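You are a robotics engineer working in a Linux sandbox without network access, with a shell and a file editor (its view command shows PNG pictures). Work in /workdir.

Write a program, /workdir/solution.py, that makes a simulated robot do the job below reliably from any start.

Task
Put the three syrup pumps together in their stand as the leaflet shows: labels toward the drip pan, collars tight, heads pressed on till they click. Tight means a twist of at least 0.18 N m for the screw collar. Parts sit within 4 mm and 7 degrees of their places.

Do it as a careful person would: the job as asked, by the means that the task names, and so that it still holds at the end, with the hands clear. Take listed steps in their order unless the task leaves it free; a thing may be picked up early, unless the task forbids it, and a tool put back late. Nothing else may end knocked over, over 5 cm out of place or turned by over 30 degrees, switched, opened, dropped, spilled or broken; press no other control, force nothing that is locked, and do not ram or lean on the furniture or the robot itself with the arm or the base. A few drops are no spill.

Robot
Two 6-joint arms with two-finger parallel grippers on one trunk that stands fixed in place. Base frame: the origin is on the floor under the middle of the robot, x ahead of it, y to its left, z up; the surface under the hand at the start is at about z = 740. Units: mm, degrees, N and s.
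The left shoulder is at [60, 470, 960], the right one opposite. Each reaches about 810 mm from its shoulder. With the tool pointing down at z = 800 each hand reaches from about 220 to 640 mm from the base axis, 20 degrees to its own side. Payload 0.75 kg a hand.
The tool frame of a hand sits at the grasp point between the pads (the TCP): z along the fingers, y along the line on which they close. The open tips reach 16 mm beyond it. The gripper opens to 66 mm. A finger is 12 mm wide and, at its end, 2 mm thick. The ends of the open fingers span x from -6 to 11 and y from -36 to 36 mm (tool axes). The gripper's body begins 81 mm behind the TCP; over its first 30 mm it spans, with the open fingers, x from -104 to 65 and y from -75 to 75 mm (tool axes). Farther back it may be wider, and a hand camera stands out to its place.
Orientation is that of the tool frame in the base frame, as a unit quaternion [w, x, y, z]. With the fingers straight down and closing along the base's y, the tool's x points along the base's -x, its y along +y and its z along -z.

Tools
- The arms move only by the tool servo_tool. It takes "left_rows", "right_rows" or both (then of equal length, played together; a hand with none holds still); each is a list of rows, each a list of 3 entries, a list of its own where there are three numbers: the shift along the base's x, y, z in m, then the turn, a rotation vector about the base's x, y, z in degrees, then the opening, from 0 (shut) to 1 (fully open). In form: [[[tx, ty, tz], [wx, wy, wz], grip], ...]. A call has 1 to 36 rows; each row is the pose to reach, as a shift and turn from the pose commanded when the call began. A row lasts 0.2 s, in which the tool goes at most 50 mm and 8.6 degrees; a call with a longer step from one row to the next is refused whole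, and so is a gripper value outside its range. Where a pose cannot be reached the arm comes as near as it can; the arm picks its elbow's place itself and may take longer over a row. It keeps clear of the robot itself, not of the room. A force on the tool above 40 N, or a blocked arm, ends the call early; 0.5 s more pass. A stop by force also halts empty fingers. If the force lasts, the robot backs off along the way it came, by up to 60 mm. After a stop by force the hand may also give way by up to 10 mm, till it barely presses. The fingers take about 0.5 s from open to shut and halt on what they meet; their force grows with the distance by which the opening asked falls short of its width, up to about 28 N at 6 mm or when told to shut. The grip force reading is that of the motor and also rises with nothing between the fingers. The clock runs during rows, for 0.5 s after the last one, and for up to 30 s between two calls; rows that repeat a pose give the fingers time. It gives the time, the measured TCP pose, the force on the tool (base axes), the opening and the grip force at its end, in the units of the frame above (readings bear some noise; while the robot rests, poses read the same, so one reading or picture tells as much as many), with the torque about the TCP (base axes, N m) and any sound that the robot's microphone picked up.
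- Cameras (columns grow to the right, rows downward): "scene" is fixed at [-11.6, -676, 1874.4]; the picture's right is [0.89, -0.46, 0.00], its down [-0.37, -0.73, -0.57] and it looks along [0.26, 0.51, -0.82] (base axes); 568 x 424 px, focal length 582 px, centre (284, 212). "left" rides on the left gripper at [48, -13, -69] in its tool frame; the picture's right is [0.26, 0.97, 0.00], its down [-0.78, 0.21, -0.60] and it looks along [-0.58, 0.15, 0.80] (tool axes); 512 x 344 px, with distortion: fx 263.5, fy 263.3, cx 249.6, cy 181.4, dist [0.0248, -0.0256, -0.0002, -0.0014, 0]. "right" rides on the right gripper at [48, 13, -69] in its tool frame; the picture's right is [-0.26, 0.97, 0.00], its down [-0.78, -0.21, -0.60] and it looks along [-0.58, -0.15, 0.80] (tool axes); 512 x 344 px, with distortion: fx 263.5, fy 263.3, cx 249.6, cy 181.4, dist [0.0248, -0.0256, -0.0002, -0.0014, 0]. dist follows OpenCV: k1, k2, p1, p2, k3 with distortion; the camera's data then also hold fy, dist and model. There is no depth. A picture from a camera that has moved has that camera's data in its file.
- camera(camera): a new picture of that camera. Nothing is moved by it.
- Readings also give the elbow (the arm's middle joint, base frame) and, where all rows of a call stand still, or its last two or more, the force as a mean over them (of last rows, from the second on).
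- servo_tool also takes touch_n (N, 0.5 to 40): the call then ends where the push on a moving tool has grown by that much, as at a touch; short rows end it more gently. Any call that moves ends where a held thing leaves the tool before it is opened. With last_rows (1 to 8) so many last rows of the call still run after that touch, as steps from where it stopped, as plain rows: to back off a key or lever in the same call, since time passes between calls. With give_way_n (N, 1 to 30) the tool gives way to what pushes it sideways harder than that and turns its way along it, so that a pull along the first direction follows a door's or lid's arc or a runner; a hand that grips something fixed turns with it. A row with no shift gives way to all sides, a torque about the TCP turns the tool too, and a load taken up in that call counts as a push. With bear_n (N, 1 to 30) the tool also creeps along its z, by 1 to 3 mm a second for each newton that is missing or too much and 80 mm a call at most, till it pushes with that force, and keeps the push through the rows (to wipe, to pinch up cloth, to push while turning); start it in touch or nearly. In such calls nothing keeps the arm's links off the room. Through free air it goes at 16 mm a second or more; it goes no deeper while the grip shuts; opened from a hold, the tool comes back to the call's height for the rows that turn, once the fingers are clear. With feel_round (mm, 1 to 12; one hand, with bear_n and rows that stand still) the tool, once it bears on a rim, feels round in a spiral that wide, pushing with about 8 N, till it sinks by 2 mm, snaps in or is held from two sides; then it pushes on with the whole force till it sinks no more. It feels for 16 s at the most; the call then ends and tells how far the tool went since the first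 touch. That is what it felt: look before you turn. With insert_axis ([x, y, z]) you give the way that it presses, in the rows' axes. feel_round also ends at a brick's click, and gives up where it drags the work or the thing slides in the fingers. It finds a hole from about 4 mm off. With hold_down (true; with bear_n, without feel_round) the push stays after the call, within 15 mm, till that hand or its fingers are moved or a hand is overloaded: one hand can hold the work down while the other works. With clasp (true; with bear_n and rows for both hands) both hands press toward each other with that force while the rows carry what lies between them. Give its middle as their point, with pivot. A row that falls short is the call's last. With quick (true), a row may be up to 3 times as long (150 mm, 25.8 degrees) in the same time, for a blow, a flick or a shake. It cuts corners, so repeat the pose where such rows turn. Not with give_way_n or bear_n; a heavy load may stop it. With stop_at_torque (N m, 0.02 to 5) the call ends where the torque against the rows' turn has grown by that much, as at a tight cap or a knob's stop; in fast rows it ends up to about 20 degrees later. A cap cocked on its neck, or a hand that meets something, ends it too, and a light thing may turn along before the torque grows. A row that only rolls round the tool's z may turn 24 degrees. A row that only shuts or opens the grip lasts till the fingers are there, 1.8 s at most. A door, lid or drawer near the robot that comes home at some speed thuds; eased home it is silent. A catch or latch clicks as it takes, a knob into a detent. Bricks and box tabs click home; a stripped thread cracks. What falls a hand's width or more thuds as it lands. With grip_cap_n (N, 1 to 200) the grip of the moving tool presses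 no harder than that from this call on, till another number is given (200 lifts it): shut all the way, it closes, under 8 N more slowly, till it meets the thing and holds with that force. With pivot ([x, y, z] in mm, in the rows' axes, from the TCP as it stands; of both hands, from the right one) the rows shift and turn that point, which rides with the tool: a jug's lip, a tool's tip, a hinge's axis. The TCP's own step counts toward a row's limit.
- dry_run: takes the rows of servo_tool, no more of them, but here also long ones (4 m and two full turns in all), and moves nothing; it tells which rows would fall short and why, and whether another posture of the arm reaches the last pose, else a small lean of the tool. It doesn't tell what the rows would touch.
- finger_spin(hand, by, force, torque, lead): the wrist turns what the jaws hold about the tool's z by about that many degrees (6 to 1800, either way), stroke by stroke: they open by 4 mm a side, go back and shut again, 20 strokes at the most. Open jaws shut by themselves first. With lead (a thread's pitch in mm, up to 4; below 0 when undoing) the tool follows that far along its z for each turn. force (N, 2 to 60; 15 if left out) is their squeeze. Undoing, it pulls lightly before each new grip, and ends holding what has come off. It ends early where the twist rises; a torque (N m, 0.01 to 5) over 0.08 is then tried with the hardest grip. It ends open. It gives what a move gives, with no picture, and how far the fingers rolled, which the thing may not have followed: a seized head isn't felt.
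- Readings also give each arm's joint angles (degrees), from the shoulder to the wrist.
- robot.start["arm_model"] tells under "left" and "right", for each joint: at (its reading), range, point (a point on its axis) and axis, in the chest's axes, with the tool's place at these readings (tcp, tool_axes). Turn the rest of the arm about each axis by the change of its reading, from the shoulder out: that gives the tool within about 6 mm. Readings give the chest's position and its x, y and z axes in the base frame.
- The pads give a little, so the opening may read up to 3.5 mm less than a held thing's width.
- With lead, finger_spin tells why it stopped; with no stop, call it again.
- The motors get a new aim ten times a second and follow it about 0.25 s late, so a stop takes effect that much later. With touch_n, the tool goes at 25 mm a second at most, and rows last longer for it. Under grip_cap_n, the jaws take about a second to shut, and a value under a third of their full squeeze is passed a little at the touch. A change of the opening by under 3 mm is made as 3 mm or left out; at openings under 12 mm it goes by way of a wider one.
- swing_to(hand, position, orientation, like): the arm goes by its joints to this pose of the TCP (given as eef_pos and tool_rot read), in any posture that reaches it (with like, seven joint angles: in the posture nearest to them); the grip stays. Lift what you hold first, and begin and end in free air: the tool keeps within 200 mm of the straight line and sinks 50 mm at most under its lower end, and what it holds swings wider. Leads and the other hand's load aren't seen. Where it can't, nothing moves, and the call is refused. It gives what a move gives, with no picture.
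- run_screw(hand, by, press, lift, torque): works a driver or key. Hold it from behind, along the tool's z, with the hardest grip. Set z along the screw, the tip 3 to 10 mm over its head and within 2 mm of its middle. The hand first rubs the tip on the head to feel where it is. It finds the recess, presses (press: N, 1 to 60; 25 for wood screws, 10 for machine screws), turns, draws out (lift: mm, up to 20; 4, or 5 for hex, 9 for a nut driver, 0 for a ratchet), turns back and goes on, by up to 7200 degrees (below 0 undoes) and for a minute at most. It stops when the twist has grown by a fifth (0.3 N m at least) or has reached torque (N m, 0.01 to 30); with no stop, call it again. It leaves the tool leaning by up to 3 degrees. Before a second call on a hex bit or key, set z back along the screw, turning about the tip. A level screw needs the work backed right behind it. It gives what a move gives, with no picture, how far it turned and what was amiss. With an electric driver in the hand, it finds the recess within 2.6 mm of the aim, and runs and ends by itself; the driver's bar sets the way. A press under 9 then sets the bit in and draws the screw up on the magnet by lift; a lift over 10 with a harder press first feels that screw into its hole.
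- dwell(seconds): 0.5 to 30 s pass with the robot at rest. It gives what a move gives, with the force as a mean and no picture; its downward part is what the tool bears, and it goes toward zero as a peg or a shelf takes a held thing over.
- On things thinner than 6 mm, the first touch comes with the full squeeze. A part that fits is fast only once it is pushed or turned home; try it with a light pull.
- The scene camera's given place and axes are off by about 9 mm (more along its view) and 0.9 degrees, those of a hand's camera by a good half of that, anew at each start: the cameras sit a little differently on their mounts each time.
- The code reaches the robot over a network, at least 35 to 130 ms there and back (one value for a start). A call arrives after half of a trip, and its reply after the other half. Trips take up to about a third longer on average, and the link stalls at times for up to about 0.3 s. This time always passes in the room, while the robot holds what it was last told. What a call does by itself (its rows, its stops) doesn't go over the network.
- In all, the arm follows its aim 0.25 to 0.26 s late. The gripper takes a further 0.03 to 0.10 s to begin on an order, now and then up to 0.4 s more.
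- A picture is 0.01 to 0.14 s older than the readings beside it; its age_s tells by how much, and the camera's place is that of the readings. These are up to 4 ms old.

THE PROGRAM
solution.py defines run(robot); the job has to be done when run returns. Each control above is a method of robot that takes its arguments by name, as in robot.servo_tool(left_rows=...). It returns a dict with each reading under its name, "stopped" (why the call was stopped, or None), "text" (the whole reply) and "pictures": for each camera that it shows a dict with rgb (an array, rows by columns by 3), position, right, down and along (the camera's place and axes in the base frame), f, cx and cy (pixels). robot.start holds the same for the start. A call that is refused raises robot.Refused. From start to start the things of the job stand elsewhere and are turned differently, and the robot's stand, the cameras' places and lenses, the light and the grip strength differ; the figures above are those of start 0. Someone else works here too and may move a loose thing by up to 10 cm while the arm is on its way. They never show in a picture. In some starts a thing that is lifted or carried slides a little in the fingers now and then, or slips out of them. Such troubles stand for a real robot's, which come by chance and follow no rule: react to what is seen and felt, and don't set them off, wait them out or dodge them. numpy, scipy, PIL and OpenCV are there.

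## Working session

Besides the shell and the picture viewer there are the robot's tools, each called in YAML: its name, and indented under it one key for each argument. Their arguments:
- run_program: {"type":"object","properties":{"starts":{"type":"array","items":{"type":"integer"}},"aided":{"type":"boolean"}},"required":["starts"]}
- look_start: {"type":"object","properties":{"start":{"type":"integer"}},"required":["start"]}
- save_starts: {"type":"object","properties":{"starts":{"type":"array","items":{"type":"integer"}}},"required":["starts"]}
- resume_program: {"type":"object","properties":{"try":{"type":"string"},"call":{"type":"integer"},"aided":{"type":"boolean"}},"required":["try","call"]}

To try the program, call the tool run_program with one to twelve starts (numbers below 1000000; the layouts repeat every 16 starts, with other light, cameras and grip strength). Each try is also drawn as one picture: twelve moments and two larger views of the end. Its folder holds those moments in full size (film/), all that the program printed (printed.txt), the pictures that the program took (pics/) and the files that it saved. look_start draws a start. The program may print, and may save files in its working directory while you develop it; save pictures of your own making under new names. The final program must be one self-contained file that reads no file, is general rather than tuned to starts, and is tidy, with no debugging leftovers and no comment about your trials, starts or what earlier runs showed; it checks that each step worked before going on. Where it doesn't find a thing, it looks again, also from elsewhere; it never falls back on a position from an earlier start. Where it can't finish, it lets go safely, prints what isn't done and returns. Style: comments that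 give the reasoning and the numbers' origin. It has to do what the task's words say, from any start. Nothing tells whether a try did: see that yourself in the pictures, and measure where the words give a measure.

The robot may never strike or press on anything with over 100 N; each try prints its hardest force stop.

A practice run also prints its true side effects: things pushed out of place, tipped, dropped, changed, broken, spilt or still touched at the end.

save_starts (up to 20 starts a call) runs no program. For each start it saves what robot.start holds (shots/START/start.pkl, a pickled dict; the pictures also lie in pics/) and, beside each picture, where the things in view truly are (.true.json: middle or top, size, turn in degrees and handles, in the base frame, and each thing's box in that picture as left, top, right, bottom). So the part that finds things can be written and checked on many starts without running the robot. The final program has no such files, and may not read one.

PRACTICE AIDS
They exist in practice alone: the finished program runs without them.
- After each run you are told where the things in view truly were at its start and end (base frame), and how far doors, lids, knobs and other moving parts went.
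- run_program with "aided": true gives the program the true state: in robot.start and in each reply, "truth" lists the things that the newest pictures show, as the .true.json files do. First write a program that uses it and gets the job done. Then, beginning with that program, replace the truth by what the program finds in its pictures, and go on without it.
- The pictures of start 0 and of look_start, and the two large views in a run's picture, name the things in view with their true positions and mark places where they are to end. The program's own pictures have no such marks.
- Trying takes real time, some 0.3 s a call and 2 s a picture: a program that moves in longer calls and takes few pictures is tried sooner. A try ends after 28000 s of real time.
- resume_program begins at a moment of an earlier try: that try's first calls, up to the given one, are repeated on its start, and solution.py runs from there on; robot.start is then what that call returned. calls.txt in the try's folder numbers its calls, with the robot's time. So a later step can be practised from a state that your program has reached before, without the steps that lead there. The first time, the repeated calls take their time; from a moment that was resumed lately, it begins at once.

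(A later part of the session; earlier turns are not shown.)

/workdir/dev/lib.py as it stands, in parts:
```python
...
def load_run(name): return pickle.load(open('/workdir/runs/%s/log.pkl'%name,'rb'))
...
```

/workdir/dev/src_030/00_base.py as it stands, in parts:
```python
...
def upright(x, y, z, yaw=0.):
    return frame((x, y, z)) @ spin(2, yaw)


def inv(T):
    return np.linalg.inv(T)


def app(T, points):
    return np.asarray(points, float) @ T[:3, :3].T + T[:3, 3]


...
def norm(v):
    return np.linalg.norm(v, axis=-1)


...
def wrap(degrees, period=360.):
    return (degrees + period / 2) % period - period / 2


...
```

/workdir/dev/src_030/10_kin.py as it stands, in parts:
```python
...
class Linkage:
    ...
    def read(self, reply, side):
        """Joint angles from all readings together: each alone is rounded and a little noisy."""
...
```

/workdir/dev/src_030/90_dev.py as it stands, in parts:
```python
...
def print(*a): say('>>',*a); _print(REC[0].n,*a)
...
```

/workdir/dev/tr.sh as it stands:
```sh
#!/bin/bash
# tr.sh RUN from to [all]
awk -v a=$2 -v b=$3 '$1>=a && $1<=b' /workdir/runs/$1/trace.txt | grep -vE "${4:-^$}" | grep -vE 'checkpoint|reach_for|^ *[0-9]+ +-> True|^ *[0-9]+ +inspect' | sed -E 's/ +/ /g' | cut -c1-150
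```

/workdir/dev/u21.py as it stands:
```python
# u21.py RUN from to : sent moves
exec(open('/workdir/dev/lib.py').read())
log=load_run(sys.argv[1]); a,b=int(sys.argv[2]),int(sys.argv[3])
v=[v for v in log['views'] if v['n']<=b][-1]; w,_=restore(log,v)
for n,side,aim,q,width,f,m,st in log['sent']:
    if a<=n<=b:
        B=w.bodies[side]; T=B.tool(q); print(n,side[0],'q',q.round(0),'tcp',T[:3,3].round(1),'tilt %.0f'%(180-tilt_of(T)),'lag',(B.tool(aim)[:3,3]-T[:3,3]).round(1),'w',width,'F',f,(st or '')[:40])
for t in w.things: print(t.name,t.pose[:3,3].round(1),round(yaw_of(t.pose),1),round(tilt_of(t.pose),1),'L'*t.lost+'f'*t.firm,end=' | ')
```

```bash
cd /workdir/dev; cat cmp.py; cat u2.py; python cmp.py 030_start33 114,115,116,117,118,119,120,121,122,123,133,134 collar,bottle,pump 2>&1 | cut -c1-400
```

```text
# cmp.py RUN from,to [kinds]: estimate after each view against truth, both relative to the stand
exec(open('/workdir/dev/lib.py').read())
log=load_run(sys.argv[1]); V=log['views']; a,b=map(int,sys.argv[2].split(',')); kinds=sys.argv[3].split(',')
st=None
for i,v in enumerate(V[:b+1]):
    st=next((t for t in v['truth'] if t['name']=='pump stand'),st)
    if i<a: continue
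    w,view=restore(log,v); f=w.see(view); S=upright(*st['centre'][:2],750,st['yaw']); out=[]
    for t in w.things:
        if t in f and (t.name in kinds or t.kind in kinds):
            T=inv(w.things[0].pose)@w.where(t); c=app(T,t.shape.middle)
            c2=[(norm(app(inv(S),x['centre'])-c),x) for x in v['truth'] if (KIND.get(x['name'])==t.kind or t.name in x['name'])]
            if not c2: continue
            x=min(c2,key=lambda p:p[0])[1]; d=c-app(inv(S),x['centre'])
            out.append('%s%d%s g%.2f d%s yaw%+.0f tilt %.1f/%d %s'%(t.name,w.things.index(t),'*'*bool(t.holder),f[t].grade,np.round(d,1),wrap(yaw_of(T)-x['yaw']+st['yaw'],90),tilt_of(T),x['tilt'],np.round(np.degrees(T[:2,2]),1)))
    print(i,v['n'],view.side[0],' | '.join(out))
exec(open('/workdir/dev/lib.py').read())
log=load_run(sys.argv[1]); V=log['views']
if len(sys.argv)==2: print([(i,v['n']) for i,v in enumerate(V)]); sys.exit()
ims=[]
for i in map(int,sys.argv[2].split(',')):
    w,view=restore(log,V[i]); f=w.see(view)
    print(i,V[i]['n'],[(t.name,round(float(x.share),2),x.count) for t,x in f.items()])
    ims.append(draw(w,view,f.values(),float(sys.argv[3]) if len(sys.argv)>3 else 1.5))
sheet(ims)
Traceback (most recent call last):
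  File "/workdir/dev/cmp.py", line 3, in <module>
    log=load_run(sys.argv[1]); V=log['views']; a,b=map(int,sys.argv[2].split(',')); kinds=sys.argv[3].split(',')
                                               ^^^
ValueError: too many values to unpack (expected 2)
```

```bash
cd /workdir/dev; cat > tru.py <<'E'
# tru.py RUN from,to names: truth in the stand frame per view (only changes)
exec(open('/workdir/dev/lib.py').read())
log=load_run(sys.argv[1]); V=log['views']; a,b=map(int,sys.argv[2].split(',')); names=sys.argv[3].split(','); st=None
far=float(sys.argv[4]) if len(sys.argv)>4 else 160
for i,v in enumerate(V[:b+1]):
    st=next((t for t in v['truth'] if t['name']=='pump stand'),st)
    if i<a: continue
    S=upright(*st['centre'][:2],750,st['yaw']); out=[]
    for t in v['truth']:
        c=app(inv(S),t['centre'])
        if any(n in t['name'] for n in names) and norm(c[:2])<far: out.append('%s(%.1f %.1f %.1f y%.0f t%.0f)'%(t['name'].split()[-1][:4] if 'bottle' not in t['name'] else t['name'][:4],*c,wrap(t['yaw']-st['yaw']),t['tilt']))
    print(i,v['n'],v['side'][0],'S(%.0f %.0f y%.0f)'%(*st['centre'][:2],st['yaw']),' '.join(out))
E
python tru.py 030_start33 112,135 collar,mustard; python cmp.py 030_start33 113,119 collar,mustard,pump; python u21.py 030_start33 474 510 | cut -c1-200
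```

```text
112 459 r S(350 65 y-162) must(0.4 30.4 53.0 y0 t0) coll(-78.3 30.7 94.0 y172 t0)
113 461 r S(350 65 y-162) must(0.4 30.4 53.0 y0 t0) coll(-78.3 30.7 94.0 y172 t0) coll(-0.9 32.9 163.0 y119 t2)
114 463 r S(350 65 y-162) must(0.4 30.4 53.0 y0 t0) coll(-78.3 30.7 94.0 y172 t0) coll(-2.8 30.3 117.0 y119 t1)
115 472 r S(350 65 y-162) must(0.4 30.4 53.0 y0 t0) coll(-78.3 30.7 94.0 y172 t0) coll(0.4 30.4 100.0 y120 t0)
116 474 r S(350 65 y-162) must(0.4 30.4 53.0 y0 t0) coll(-78.3 30.7 94.0 y172 t0) coll(0.4 30.4 100.0 y120 t0)
117 477 l S(350 65 y-162) must(0.4 30.4 53.0 y0 t0) coll(-78.3 30.7 94.0 y172 t0) coll(0.4 30.4 100.0 y120 t0)
118 479 l S(350 65 y-162) must(0.4 30.4 53.0 y0 t0) coll(-78.3 30.7 94.0 y172 t0) coll(0.4 30.4 100.0 y120 t0)
119 487 l S(350 65 y-162) must(2.3 29.7 101.0 y0 t0) coll(-78.3 30.7 94.0 y172 t0) coll(2.3 29.7 148.0 y120 t0)
120 489 l S(350 65 y-162) must(3.3 29.4 111.0 y-2 t2) coll(-78.3 30.7 94.0 y172 t0) coll(1.4 30.1 158.0 y117 t2)
121 491 l S(350 65 y-162) must(1.0 32.3 78.0 y-2 t4) coll(-78.3 30.7 94.0 y172 t0) coll(-1.5 34.1 125.0 y118 t4)
122 500 l S(350 65 y-162) must(11.8 29.8 77.0 y-2 t10) coll(-78.3 30.7 94.0 y172 t0) coll(3.3 29.4 123.0 y119 t10)
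123 509 l S(350 65 y-162) must(8.6 29.8 77.0 y-1 t9) coll(-78.3 30.7 94.0 y172 t0) coll(1.0 29.1 124.0 y120 t11)
124 515 r S(350 65 y-162) must(-14.1 30.9 57.0 y0 t44) coll(-79.3 31.0 94.0 y173 t1)
125 518 r S(350 65 y-162) must(-14.1 30.9 57.0 y0 t44) coll(-79.3 31.0 94.0 y173 t1)
126 521 l S(350 65 y-162) must(-14.1 30.9 57.0 y0 t44) coll(-79.3 31.0 94.0 y173 t1)
127 528 l S(350 65 y-162) must(-14.1 30.9 57.0 y0 t44) coll(-79.3 31.0 94.0 y173 t1)
128 530 l S(350 65 y-162) must(-14.1 30.9 57.0 y0 t44) coll(-79.3 31.0 94.0 y173 t1)
129 533 r S(350 65 y-162) must(-14.1 30.9 57.0 y0 t44) coll(-79.3 31.0 94.0 y173 t1)
130 535 r S(350 65 y-162) must(-14.1 30.9 57.0 y0 t44) coll(-79.3 31.0 94.0 y173 t1)
131 542 r S(350 65 y-162) must(-14.1 30.9 57.0 y0 t44) coll(-79.3 31.0 94.0 y173 t1)
132 544 r S(350 65 y-162) must(-14.1 30.9 57.0 y0 t44) coll(-79.3 31.0 94.0 y173 t1) coll(1.7 31.0 163.0 y-104 t2)
133 546 r S(350 65 y-162) must(-14.1 30.9 57.0 y0 t44) coll(-79.3 31.0 94.0 y173 t1) coll(-1.2 31.9 117.0 y-104 t1)
134 553 r S(350 65 y-162) must(-14.1 30.9 57.0 y0 t44) coll(-79.3 31.0 94.0 y173 t0) coll(35.8 29.4 56.0 y-102 t56)
135 555 r S(350 65 y-162) must(-14.1 30.9 57.0 y0 t44) coll(-79.3 31.0 94.0 y173 t0) coll(35.8 29.4 56.0 y-102 t56)
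113 461 r mustard6 g1.09 d[-0.1  0.6  1.4] yaw-0 tilt 0.5/0 [-0.2  0.4] | collar9* g0.97 d[ 0.8  0.4 -0.1] yaw+1 tilt 0.7/2 [-0.6  0.3] | pump11 g0.97 d[ 0.  -0.2 -0.1] yaw-32 tilt 0.4/0 [-0.3  0.2]
114 463 r mustard6 g1.11 d[-0.1  0.6  1.4] yaw-0 tilt 0.4/0 [-0.2  0.4] | collar9* g1.01 d[0.6 0.4 0.7] yaw+1 tilt 0.8/1 [0.6 0.6] | pump11 g1.07 d[-0.  -0.1 -0.4] yaw-32 tilt 0.2/0 [-0.1  0.1] | collar15 g0.92 d[ 0.3 -0.9  0.3] yaw+8 tilt 0.5/0 [-0.1 -0.5]
115 472 r mustard6 g0.94 d[0.1 0.  1.4] yaw-0 tilt 0.4/0 [-0.1  0.4] | pump8 g1.13 d[-0.1  0.1  0. ] yaw-32 tilt 0.1/0 [0.  0.1] | collar9 g0.99 d[1.1 1.  1. ] yaw-0 tilt 0.5/0 [0.  0.5] | pump11 g0.71 d[-1.4  0.9 -0.5] yaw-31 tilt 0.1/0 [-0.1  0.1] | pump14 g1.09 d[-0.2 -0.   0.4] yaw+44 tilt 0.5/0 [ 0.1 -0.5] | collar15 g1.10 d[ 0.4 -0.8 -0.1] yaw+8 tilt 0.4/0 [-0.1 -0.4]
116 474 r mustard6 g0.97 d[0.  0.1 1.4] yaw+0 tilt 0.4/0 [-0.1  0.4] | pump8 g1.07 d[-0.1  0.2 -0. ] yaw-32 tilt 0.1/0 [0.  0.1] | collar9 g0.97 d[ 0.3 -0.4  0.3] yaw+0 tilt 0.3/0 [-0.   0.3] | pump11 g0.73 d[-1.5  0.9 -0.5] yaw-31 tilt 0.2/0 [-0.   0.2] | pump14 g0.94 d[-0.2 -0.   0.4] yaw+44 tilt 0.5/0 [ 0.1 -0.5] | collar15 g1.06 d[ 0.4 -0.8 -0.2] yaw+8 tilt 0.4/0 [ 0.  -0.4]
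117 477 l mustard6 g1.14 d[0.1 0.1 1.4] yaw+0 tilt 0.4/0 [-0.1  0.4] | pump8 g1.29 d[-0.2  0.3  0.1] yaw-31 tilt 0.1/0 [0.1 0.1] | collar9 g1.08 d[-0.2  0.3 -1.4] yaw+3 tilt 1.7/0 [1.7 0. ] | pump11 g0.94 d[-1.3  1.  -0.4] yaw-30 tilt 0.2/0 [-0.   0.2] | collar15 g1.10 d[ 0.4 -0.7 -0.2] yaw+8 tilt 0.4/0 [ 0.  -0.4]
118 479 l mustard6 g1.04 d[0.1 0.1 1.4] yaw+0 tilt 0.4/0 [-0.1  0.4] | pump8 g1.33 d[-0.2  0.3  0. ] yaw-31 tilt 0.1/0 [0.1 0. ] | collar9 g1.08 d[-0.2  0.3 -1.1] yaw+3 tilt 1.8/0 [ 1.8 -0.3] | pump11 g1.05 d[-1.2  1.  -0.4] yaw-30 tilt 0.3/0 [-0.1  0.2] | collar15 g1.19 d[ 0.4 -0.7 -0.2] yaw+7 tilt 0.3/0 [ 0.1 -0.3]
119 487 l mustard6 g0.61 d[ -1.8   0.8 -46.6] yaw+0 tilt 0.4/0 [-0.1  0.4] | pump8 g1.18 d[-0.2  0.4  0. ] yaw-31 tilt 0.1/0 [0.1 0.1] | collar9* g0.96 d[-0.1  0.2 -0.1] yaw+3 tilt 2.0/0 [ 1.9 -0.4] | pump11 g0.53 d[ -2.1   1.4 -48.5] yaw-30 tilt 0.2/0 [-0.1  0.2] | collar15 g1.18 d[ 0.4 -0.7 -0.1] yaw+7 tilt 0.3/0 [ 0.1 -0.3]
475 r q [ -0. -16. 113.  -0.  84.  -1.] tcp [ 333.  -468.1 1029. ] tilt 1 lag [-0.7 -1.9  4. ] w 66.0 F [4.3, 1.0, 1.0] 
476 l q [-55.  39.  61.  -1.  80.  -2.] tcp [360.7  38.6 907.4] tilt 2 lag [-1.9 -2.9  8.1] w 66.0 F [0.3, -0.9, 2.2] 
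478 l q [-56.  39.  66.  -1.  74.  -2.] tcp [358.9  36.6 880.1] tilt 2 lag [-0.2 -2.6  8.7] w 52.1 F [2.1, -1.3, 1.4] 
480 l q [-56.  39.  68.  -1.  70.  -1.] tcp [359.9  37.9 865.1] tilt 2 lag [ 3.7 -0.8  8.2] w 52.1 F [-2.1, 3.5, 1.0] 
481 l q [-55.  40.  68.  -1.  70.  -2.] tcp [360.3  39.  857.5] tilt 2 lag [ 0.1 -4.7  9.7] w 52.1 F [-1.8, 3.9, 0.1] 
482 l q [-55.  39.  68.  -1.  69.  -2.] tcp [361.4  36.2 860.6] tilt 2 lag [-1.  -2.6  7.2] w 52.1 F [0.8, -0.6, 1.7] 
483 l q [-55.  40.  68.  -1.  70.  -1.] tcp [360.3  38.4 858.1] tilt 2 lag [-0.6 -3.7  8.8] w 52.1 F [-1.9, 2.1, 0.7] 
484 l q [-55.  40.  68.  -1.  70.  -2.] tcp [360.   38.7 858.2] tilt 2 lag [ 2.2 -4.5 16.5] w 52.1 F [0.0, -0.4, -0.2] 
485 l q [-55.  40.  68.  -1.  70.  -2.] tcp [360.   38.5 858.2] tilt 2 lag [ 2.2 -4.2 16.6] w 34.7 F [0.2, 0.1, -0.6] 
486 l q [-55.  37.  64.  -1.  78.  -2.] tcp [358.1  38.9 906.3] tilt 1 lag [ 3.3 -4.4 26. ] w 34.7 F [-1.1, 0.2, -3.7] 
488 l q [-55.  38.  60.  -3.  82.   2.] tcp [358.8  38.5 915.9] tilt 1 lag [ 5.1 -2.2 14.1] w 34.7 F [-5.4, 7.9, -3.2] 
490 l q [-54.  40.  63.  -3.  76.   3.] tcp [363.   35.5 883. ] tilt 1 lag [2.  0.8 2.9] w 34.7 F [0.9, -1.2, 8.8] 
492 l q [-54.  35.  72.  -2.  65.   2.] tcp [366.2  40.8 878.2] tilt 6 lag [-7.  -2.8 -4.2] w 35.6 F [1.7, 2.1, 11.2] 
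493 l q [-54.  36.  72.  -2.  66.   2.] tcp [365.3  41.1 874.1] tilt 5 lag [-11.2  -4.7  -5.4] w 35.0 F [2.3, 2.2, 11.1] 
494 l q [-55.  36.  72.  -2.  66.   3.] tcp [363.2  40.3 873.1] tilt 5 lag [-13.   -6.2  -5. ] w 34.7 F [2.6, 2.0, 13.0] 
495 l q [-55.  36.  73.  -2.  65.   2.] tcp [362.2  41.  871.2] tilt 5 lag [-12.3  -7.2  -3.2] w 34.4 F [1.1, 5.2, 10.7] 
496 l q [-55.  36.  73.  -3.  66.   2.] tcp [360.5  40.2 871.1] tilt 4 lag [-10.7  -6.5  -2.8] w 33.8 F [1.6, 5.0, 9.8] 
497 l q [-55.  36.  73.  -3.  65.   3.] tcp [361.   40.3 869.5] tilt 4 lag [-11.   -6.7  -1.1] w 33.8 F [4.2, -0.4, 11.1] 
498 l q [-55.  36.  73.  -3.  65.   3.] tcp [362.3  38.2 869.4] tilt 5 lag [-12.3  -4.5 -14.5] w 33.8 F [1.4, 4.0, 22.5] 
499 l q [-55.  36.  73.  -3.  66.   2.] tcp [355.9  39.2 870.8] tilt 4 lag [-3.5 -9.  19.3] w 33.8 F [1.0, 1.6, -2.1] 
501 l q [-55.  36.  72.  -3.  66.   2.] tcp [354.8  37.  870.8] tilt 4 lag [-2.8 -4.2  1.5] w 33.8 F [-1.0, 3.6, 9.5] 
502 l q [-55.  36.  72.  -3.  66.   2.] tcp [357.9  38.  870.4] tilt 4 lag [-2.  -3.7  1.9] w 33.8 F [-0.9, 2.3, 8.2] 
503 l q [-55.  36.  72.  -3.  66.   2.] tcp [358.3  37.9 870.2] tilt 4 lag [-1.8 -3.   2.2] w 33.8 F [-0.2, 3.2, 9.5] 
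504 l q [-55.  36.  73.  -3.  66.   2.] tcp [358.4  38.  870.2] tilt 4 lag [-1.5 -2.5  2.4] w 33.8 F [1.8, -1.0, 9.6] 
505 l q [-55.  36.  73.  -2.  66.   2.] tcp [358.3  38.1 870.3] tilt 4 lag [-1.  -2.1  2.6] w 33.8 F [0.0, 2.1, 8.7] 
506 l q [-55.  36.  73.  -2.  66.   2.] tcp [360.5  40.1 869.5] tilt 4 lag [-2.8 -3.5  3.6] w 33.8 F [0.1, 2.3, 6.4] 
507 l q [-54.  36.  73.  -2.  64.   2.] tcp [365.2  38.6 869.4] tilt 6 lag [-8.9 -2.9 -9.8] w 33.8 F [1.9, 2.9, 19.3] 
508 l q [-55.  36.  73.  -3.  66.   2.] tcp [357.6  40.6 871.2] tilt 4 lag [ 0.9 -8.2 23.7] w 33.8 F [1.7, 0.0, -3.4] 
510 l q [-55.  34.  69.  -3.  73.   2.] tcp [357.3  40.4 913.2] tilt 4 lag [-0.3 -6.1 25.9] w 33.8 F [1.5, -0.2, -3.8] 
stand [349.2  69.  749.9] -161.6 0.1 f | board [429.7  24.5 749.4] 0.7 0.1  | rack [ 521.  -242.3  750.6] 90.1 0.4 f | pan [338.2 104.  757.6] -161.6 0.3 f | grate [337.8 102.1 762.9] 18.7 0.8 f | hon
```

```bash
cd /workdir/dev; grep -h misfit ../runs/030*/trace.txt ../runs/029*/trace.txt | sed -E 's/ +/ /g' | tr '\n' ';'; echo; ./tr.sh 030_start22 535 1060 ' see ' | head -230
```

```text
 301 misfit grate4 [3.81 0.6 7.44 0.43]; 200 misfit pan3 [1.18 0.82 4.28 0.34]; 474 misfit collar9 [1.03 2.81 2.29 0. ]; 186 misfit pan3 [4.63 2.61 6.09 0.69]; 217 misfit grate4 [0.61 3.94 4.6 1.1 ]; 210 misfit pan3 [3.84 2.13 2.37 0.66]; 323 misfit grate4 [1.19 2.39 1.96 0.48]; 925 misfit grate4 [4.57 4.34 4.11 1.52]; 981 misfit grate4 [3.47 6.06 5.56 0.28];1024 misfit grate4 [11.34 4.26 11.36 0.1 ];1032 misfit grate4 [11.36 4.24 11.36 0.1 ];1040 misfit grate4 [11.37 4.24 11.36 0.1 ];1048 misfit grate4 [11.37 4.23 11.36 0.1 ];1056 misfit grate4 [11.38 4.23 11.35 0.1 ];1064 misfit grate4 [11.38 4.22 11.35 0.1 ];1072 misfit grate4 [11.39 4.22 11.35 0.1 ];1080 misfit grate4 [11.38 4.22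 11.35 0.1 ]; 337 misfit grate4 [1.82 0.43 3.64 1.48]; 363 misfit grate4 [2.13 0.08 3.67 1.06]; 213 misfit pan3 [2.41 1.76 1.07 1.13]; 345 misfit grate4 [1.23 5.06 3.65 0.09]; 835 misfit molasses7 [1.43 0.18 0.78 6.98]; 849 misfit molasses7 [1.68 0.1 0.81 7.15]; 866 misfit molasses7 [2.08 0.12 0.93 7.21]; 883 misfit molasses7 [2.32 0.17 0.95 7.25]; 900 misfit molasses7 [2.63 0.07 1.13 7.43]; 919 misfit molasses7 [2.27 0. 1.06 6.93]; 932 misfit molasses7 [2.24 0.01 1.03 7.26]; 949 misfit molasses7 [2.31 0.04 1.15 7.23]; 962 misfit molasses7 [2.67 0.03 1.08 7.33]; 979 misfit molasses7 [2.44 0. 1. 6.69]; 996 misfit molasses7 [1.56 0.05 0.83 6.09];1013 misfit molasses7 [1.41 0.01 0.85 5.86];1049 misfit grate4 [2.83 5.54 7.03 0.05];1075 misfit grate4 [0.43 4.19 5.81 0.4 ];1100 misfit grate4 [0.98 2.08 3.54 0.17];
 535 >> twist 0.06 [0. 0.21 0.3 ]
 541 measure collar15 [1.] True [-1.3 -0.6 -2.1 -3.1 -1.4 2.5] 
 541 tie collar15 [1.43 0.07 3.41 0. ] 
 541 STEP molasses collar t=1122
 541 fit collar molasses7 [12]
 541 plan collar9 -> [1.05 right 384 9]
 541 take right collar9 384
 545 >> trying again: the collar is not where it was
 545 withdraw
 552 measure collar9 [0.18 0.18] False [0. 0. 0. 0. 0. 0.] firm
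 554 measure collar9 [0.19 0.21] False [0. 0. 0. 0. 0. 0.] firm
 554 -> False
 554 >> the collar has been moved
 554 seek collar9
 568 discover [collar9] [6] [[ 261.93 -474.96] [ 615.66 -121.23]] [740.00 750.00]
 568 find collar 1.11<382 -279 746 y24 t1> 0.94<580 -206 760 y90 t83> 0.74<563 -455 762 y100 t138> 0.72<567 -455 738 y55 t48> 0.69<385 -278 763 y-172 
 568 plan collar9 -> [1.17 right 0 5]
 568 take right collar9 0
 578 insert right molasses7 <0 0 83 y150 t0>
 584 height collar9 -> 0.75
 584 let_go right molasses7 <0 0 83 y150 t0>
 591 measure collar9 [1.08] True [-0.3 -0.9 -0.7 1.2 -0.5 -1.4] 
 591 tie collar9 [0.95 0.75 1.31 0. ] 
 591 tighten collar9 molasses7
 603 -> False
 603 >> trying again: the fingers do not get round the collar
 603 withdraw
 612 measure stand0 [0.89 0.9 ] True [-0.2 0.2 -0. 0.1 -0. -0.1] firm
 612 tighten collar9 molasses7
 681 >> twist 0.09 [0. 0.02 0.24 0.31]
 687 measure collar9 [1.04] True [ 0.4 -1. -2.1 2.1 -0.1 -1.6] 
 687 tie collar9 [1.02 0.06 2.11 0. ] 
 687 STEP honey head t=1437
 687 fit head pump14 [<0 0 98 y0 t0>]
 687 plan head13 -> [9.03 left 321 0]
 687 take left head13 321
 700 insert left pump14 <0 0 98 y0 t0>
 709 >> trying again: the head has shifted in the fingers
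 709 withdraw
 719 measure stand0 [0.86 0.86] True [-0.2 -2.1 -0.1 -0. -0.1 -0.2] firm
 719 put_aside left
 719 put_down left <318 442 749 y59 t0>
 725 let_go left
 733 measure head13 [0.91 0.92] True [-0.7 0.6 -0.8 0.1 -0.4 13.6] firm
 733 plan head16 -> [4.36 left 8 0]
 733 take left head16 8
 743 -> False
 743 >> trying again: the fingers did not close on the head
 743 withdraw
 751 measure stand0 [0.92 0.92] True [-0.6 0.4 0. -0.1 0. 0.1] firm
 756 measure head10 [0.88 0.88] True [ 0.9 0.5 0.1 0. -0.1 0.1] firm
 761 measure head13 [0.91 0.91] True [-0.3 -0.1 -0.1 0. 0. 0. ] firm
 761 plan head10 -> [6.58 right 321 0]
 761 take right head10 321
 773 insert right pump14 <0 0 98 y0 t0>
 788 height head10 -> 4.62
 788 press right pump14 <0 0 98 y0 t0>
 788 height head10 -> 4.62
 795 -> False
 795 let_go right pump14 <0 0 98 y0 t0>
 803 measure head10 [0.48 0.73] False [0. 0. 0. 0. 0. 0.] 
 806 measure head10 [0.46 0.6 ] False [0. 0. 0. 0. 0. 0.] 
 806 -> False
 810 measure head10 [0.52 0.53] False [0. 0. 0. 0. 0. 0.] 
 812 measure head10 [0.52 0.66] False [0. 0. 0. 0. 0. 0.] 
 812 -> False
 812 seek head10
 826 discover [head10] [6] [[159.31 -61.56] [531.36 310.5 ]] [740.00 750.00]
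 826 find head 0.72<407 37 762 y-156 t84> 0.63<259 -36 769 y-174 t76> 0.58<271 175 760 y57 t80> 0.57<261 -44 762 y-176 t76> 0.55<275 157 733 y179 t1>
 839 discover [head10] [6] [[ 99.31 -121.56] [591.36 370.5 ]] [740.00 750.00 760.00 773.00]
 839 find head 0.76<296 -12 788 y-156 t88> 0.72<299 -4 785 y-162 t92> 0.69<304 -29 779 y-132 t91> 0.69<301 50 789 y-25 t79> 0.68<300 48 793 y-23 t79>
 843 measure head10 [0.65 0.69] False [0. 0. 0. 0. 0. 0.] 
 845 measure head10 [0.58 0.58] False [0. 0. 0. 0. 0. 0.] 
 845 -> False
 849 measure head10 [0.6 0.59] False [0. 0. 0. 0. 0. 0.] 
 851 measure head10 [0.56 0.61] False [0. 0. 0. 0. 0. 0.] 
 851 -> False
 855 measure head10 [0.61 0.56] False [0. 0. 0. 0. 0. 0.] 
 857 measure head10 [0.63 0.6 ] False [0. 0. 0. 0. 0. 0.] 
 857 -> False
 905 discover [head10] [20] [[200 -500] [740 680]] [740.00 750.00 760.00 773.00]
 905 find head 0.80<315 442 767 y-74 t172> 0.79<317 442 750 y74 t2> 0.73<329 -110 768 y159 t173> 0.71<296 122 779 y-10 t129> 0.71<688 -15 746 y172 t38
 910 measure head10 [0.55 0.57] False [0. 0. 0. 0. 0. 0.] 
 913 measure head10 [0.58 0.31] False [0. 0. 0. 0. 0. 0.] 
 913 -> False
 917 measure head10 [0.63 0.61] False [0. 0. 0. 0. 0. 0.] 
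 920 measure head10 [0.61 0.67] False [0. 0. 0. 0. 0. 0.] 
 920 -> False
 924 measure head10 [0.65 0.66] False [0. 0. 0. 0. 0. 0.] 
 926 measure head10 [0.6 0.61] False [0. 0. 0. 0. 0. 0.] 
 926 -> False
 926 seek head10
 939 discover [head10] [6] [[ 104.16 -163.6 ] [476.22 208.46]] [740.00 750.00]
 939 find head 0.64<279 -50 746 y-166 t10> 0.63<284 -64 739 y-159 t19> 0.60<277 81 741 y-4 t8> 0.49<333 -90 765 y-93 t97> 0.36<248 20 763 y169 t82>
 955 discover [head10] [6] [[ 44.16 -223.6 ] [536.22 268.46]] [740.00 750.00 760.00 773.00]
 955 find head 0.73<331 -42 755 y-92 t15> 0.68<300 114 782 y-50 t84> 0.66<311 -22 787 y0 t167> 0.65<303 -27 780 y-158 t73> 0.64<280 -62 738 y-165 t6>
1004 discover [head10] [20] [[200 -500] [740 680]] [740.00 750.00 760.00 773.00]
1004 find head 0.84<317 443 767 y-109 t175> 0.81<329 -110 770 y-85 t176> 0.76<316 443 748 y74 t1> 0.69<299 124 778 y0 t106> 0.68<294 5 779 y70 t164>
1004 plan head16 -> [7.72 left 32 0]
1004 take left head16 32
1016 -> False
1016 >> trying again: the fingers did not close on the head
1016 withdraw
1024 measure stand0 [0.87 0.86] True [-0.5 0.2 0.1 0. -0. 0.1] firm
1024 seek head10
1038 discover [head10] [6] [[ 104.15 -163.56] [476.21 208.5 ]] [740.00 750.00]
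1038 find head 0.54<274 149 740 y4 t10> 0.52<210 -145 751 y176 t89> 0.51<277 155 738 y-13 t16> 0.50<214 41 753 y9 t98> 0.48<215 11 753 y160 t99>
1055 discover [head10] [6] [[ 44.15 -223.56] [536.21 268.5 ]] [740.00 750.00 760.00 773.00]
1055 find head 0.75<300 44 784 y-22 t81> 0.75<298 122 786 y-20 t83> 0.74<307 4 780 y-109 t166> 0.70<294 19 792 y-23 t171> 0.70<302 129 777 y11 t117>
1056 >> time cap
```

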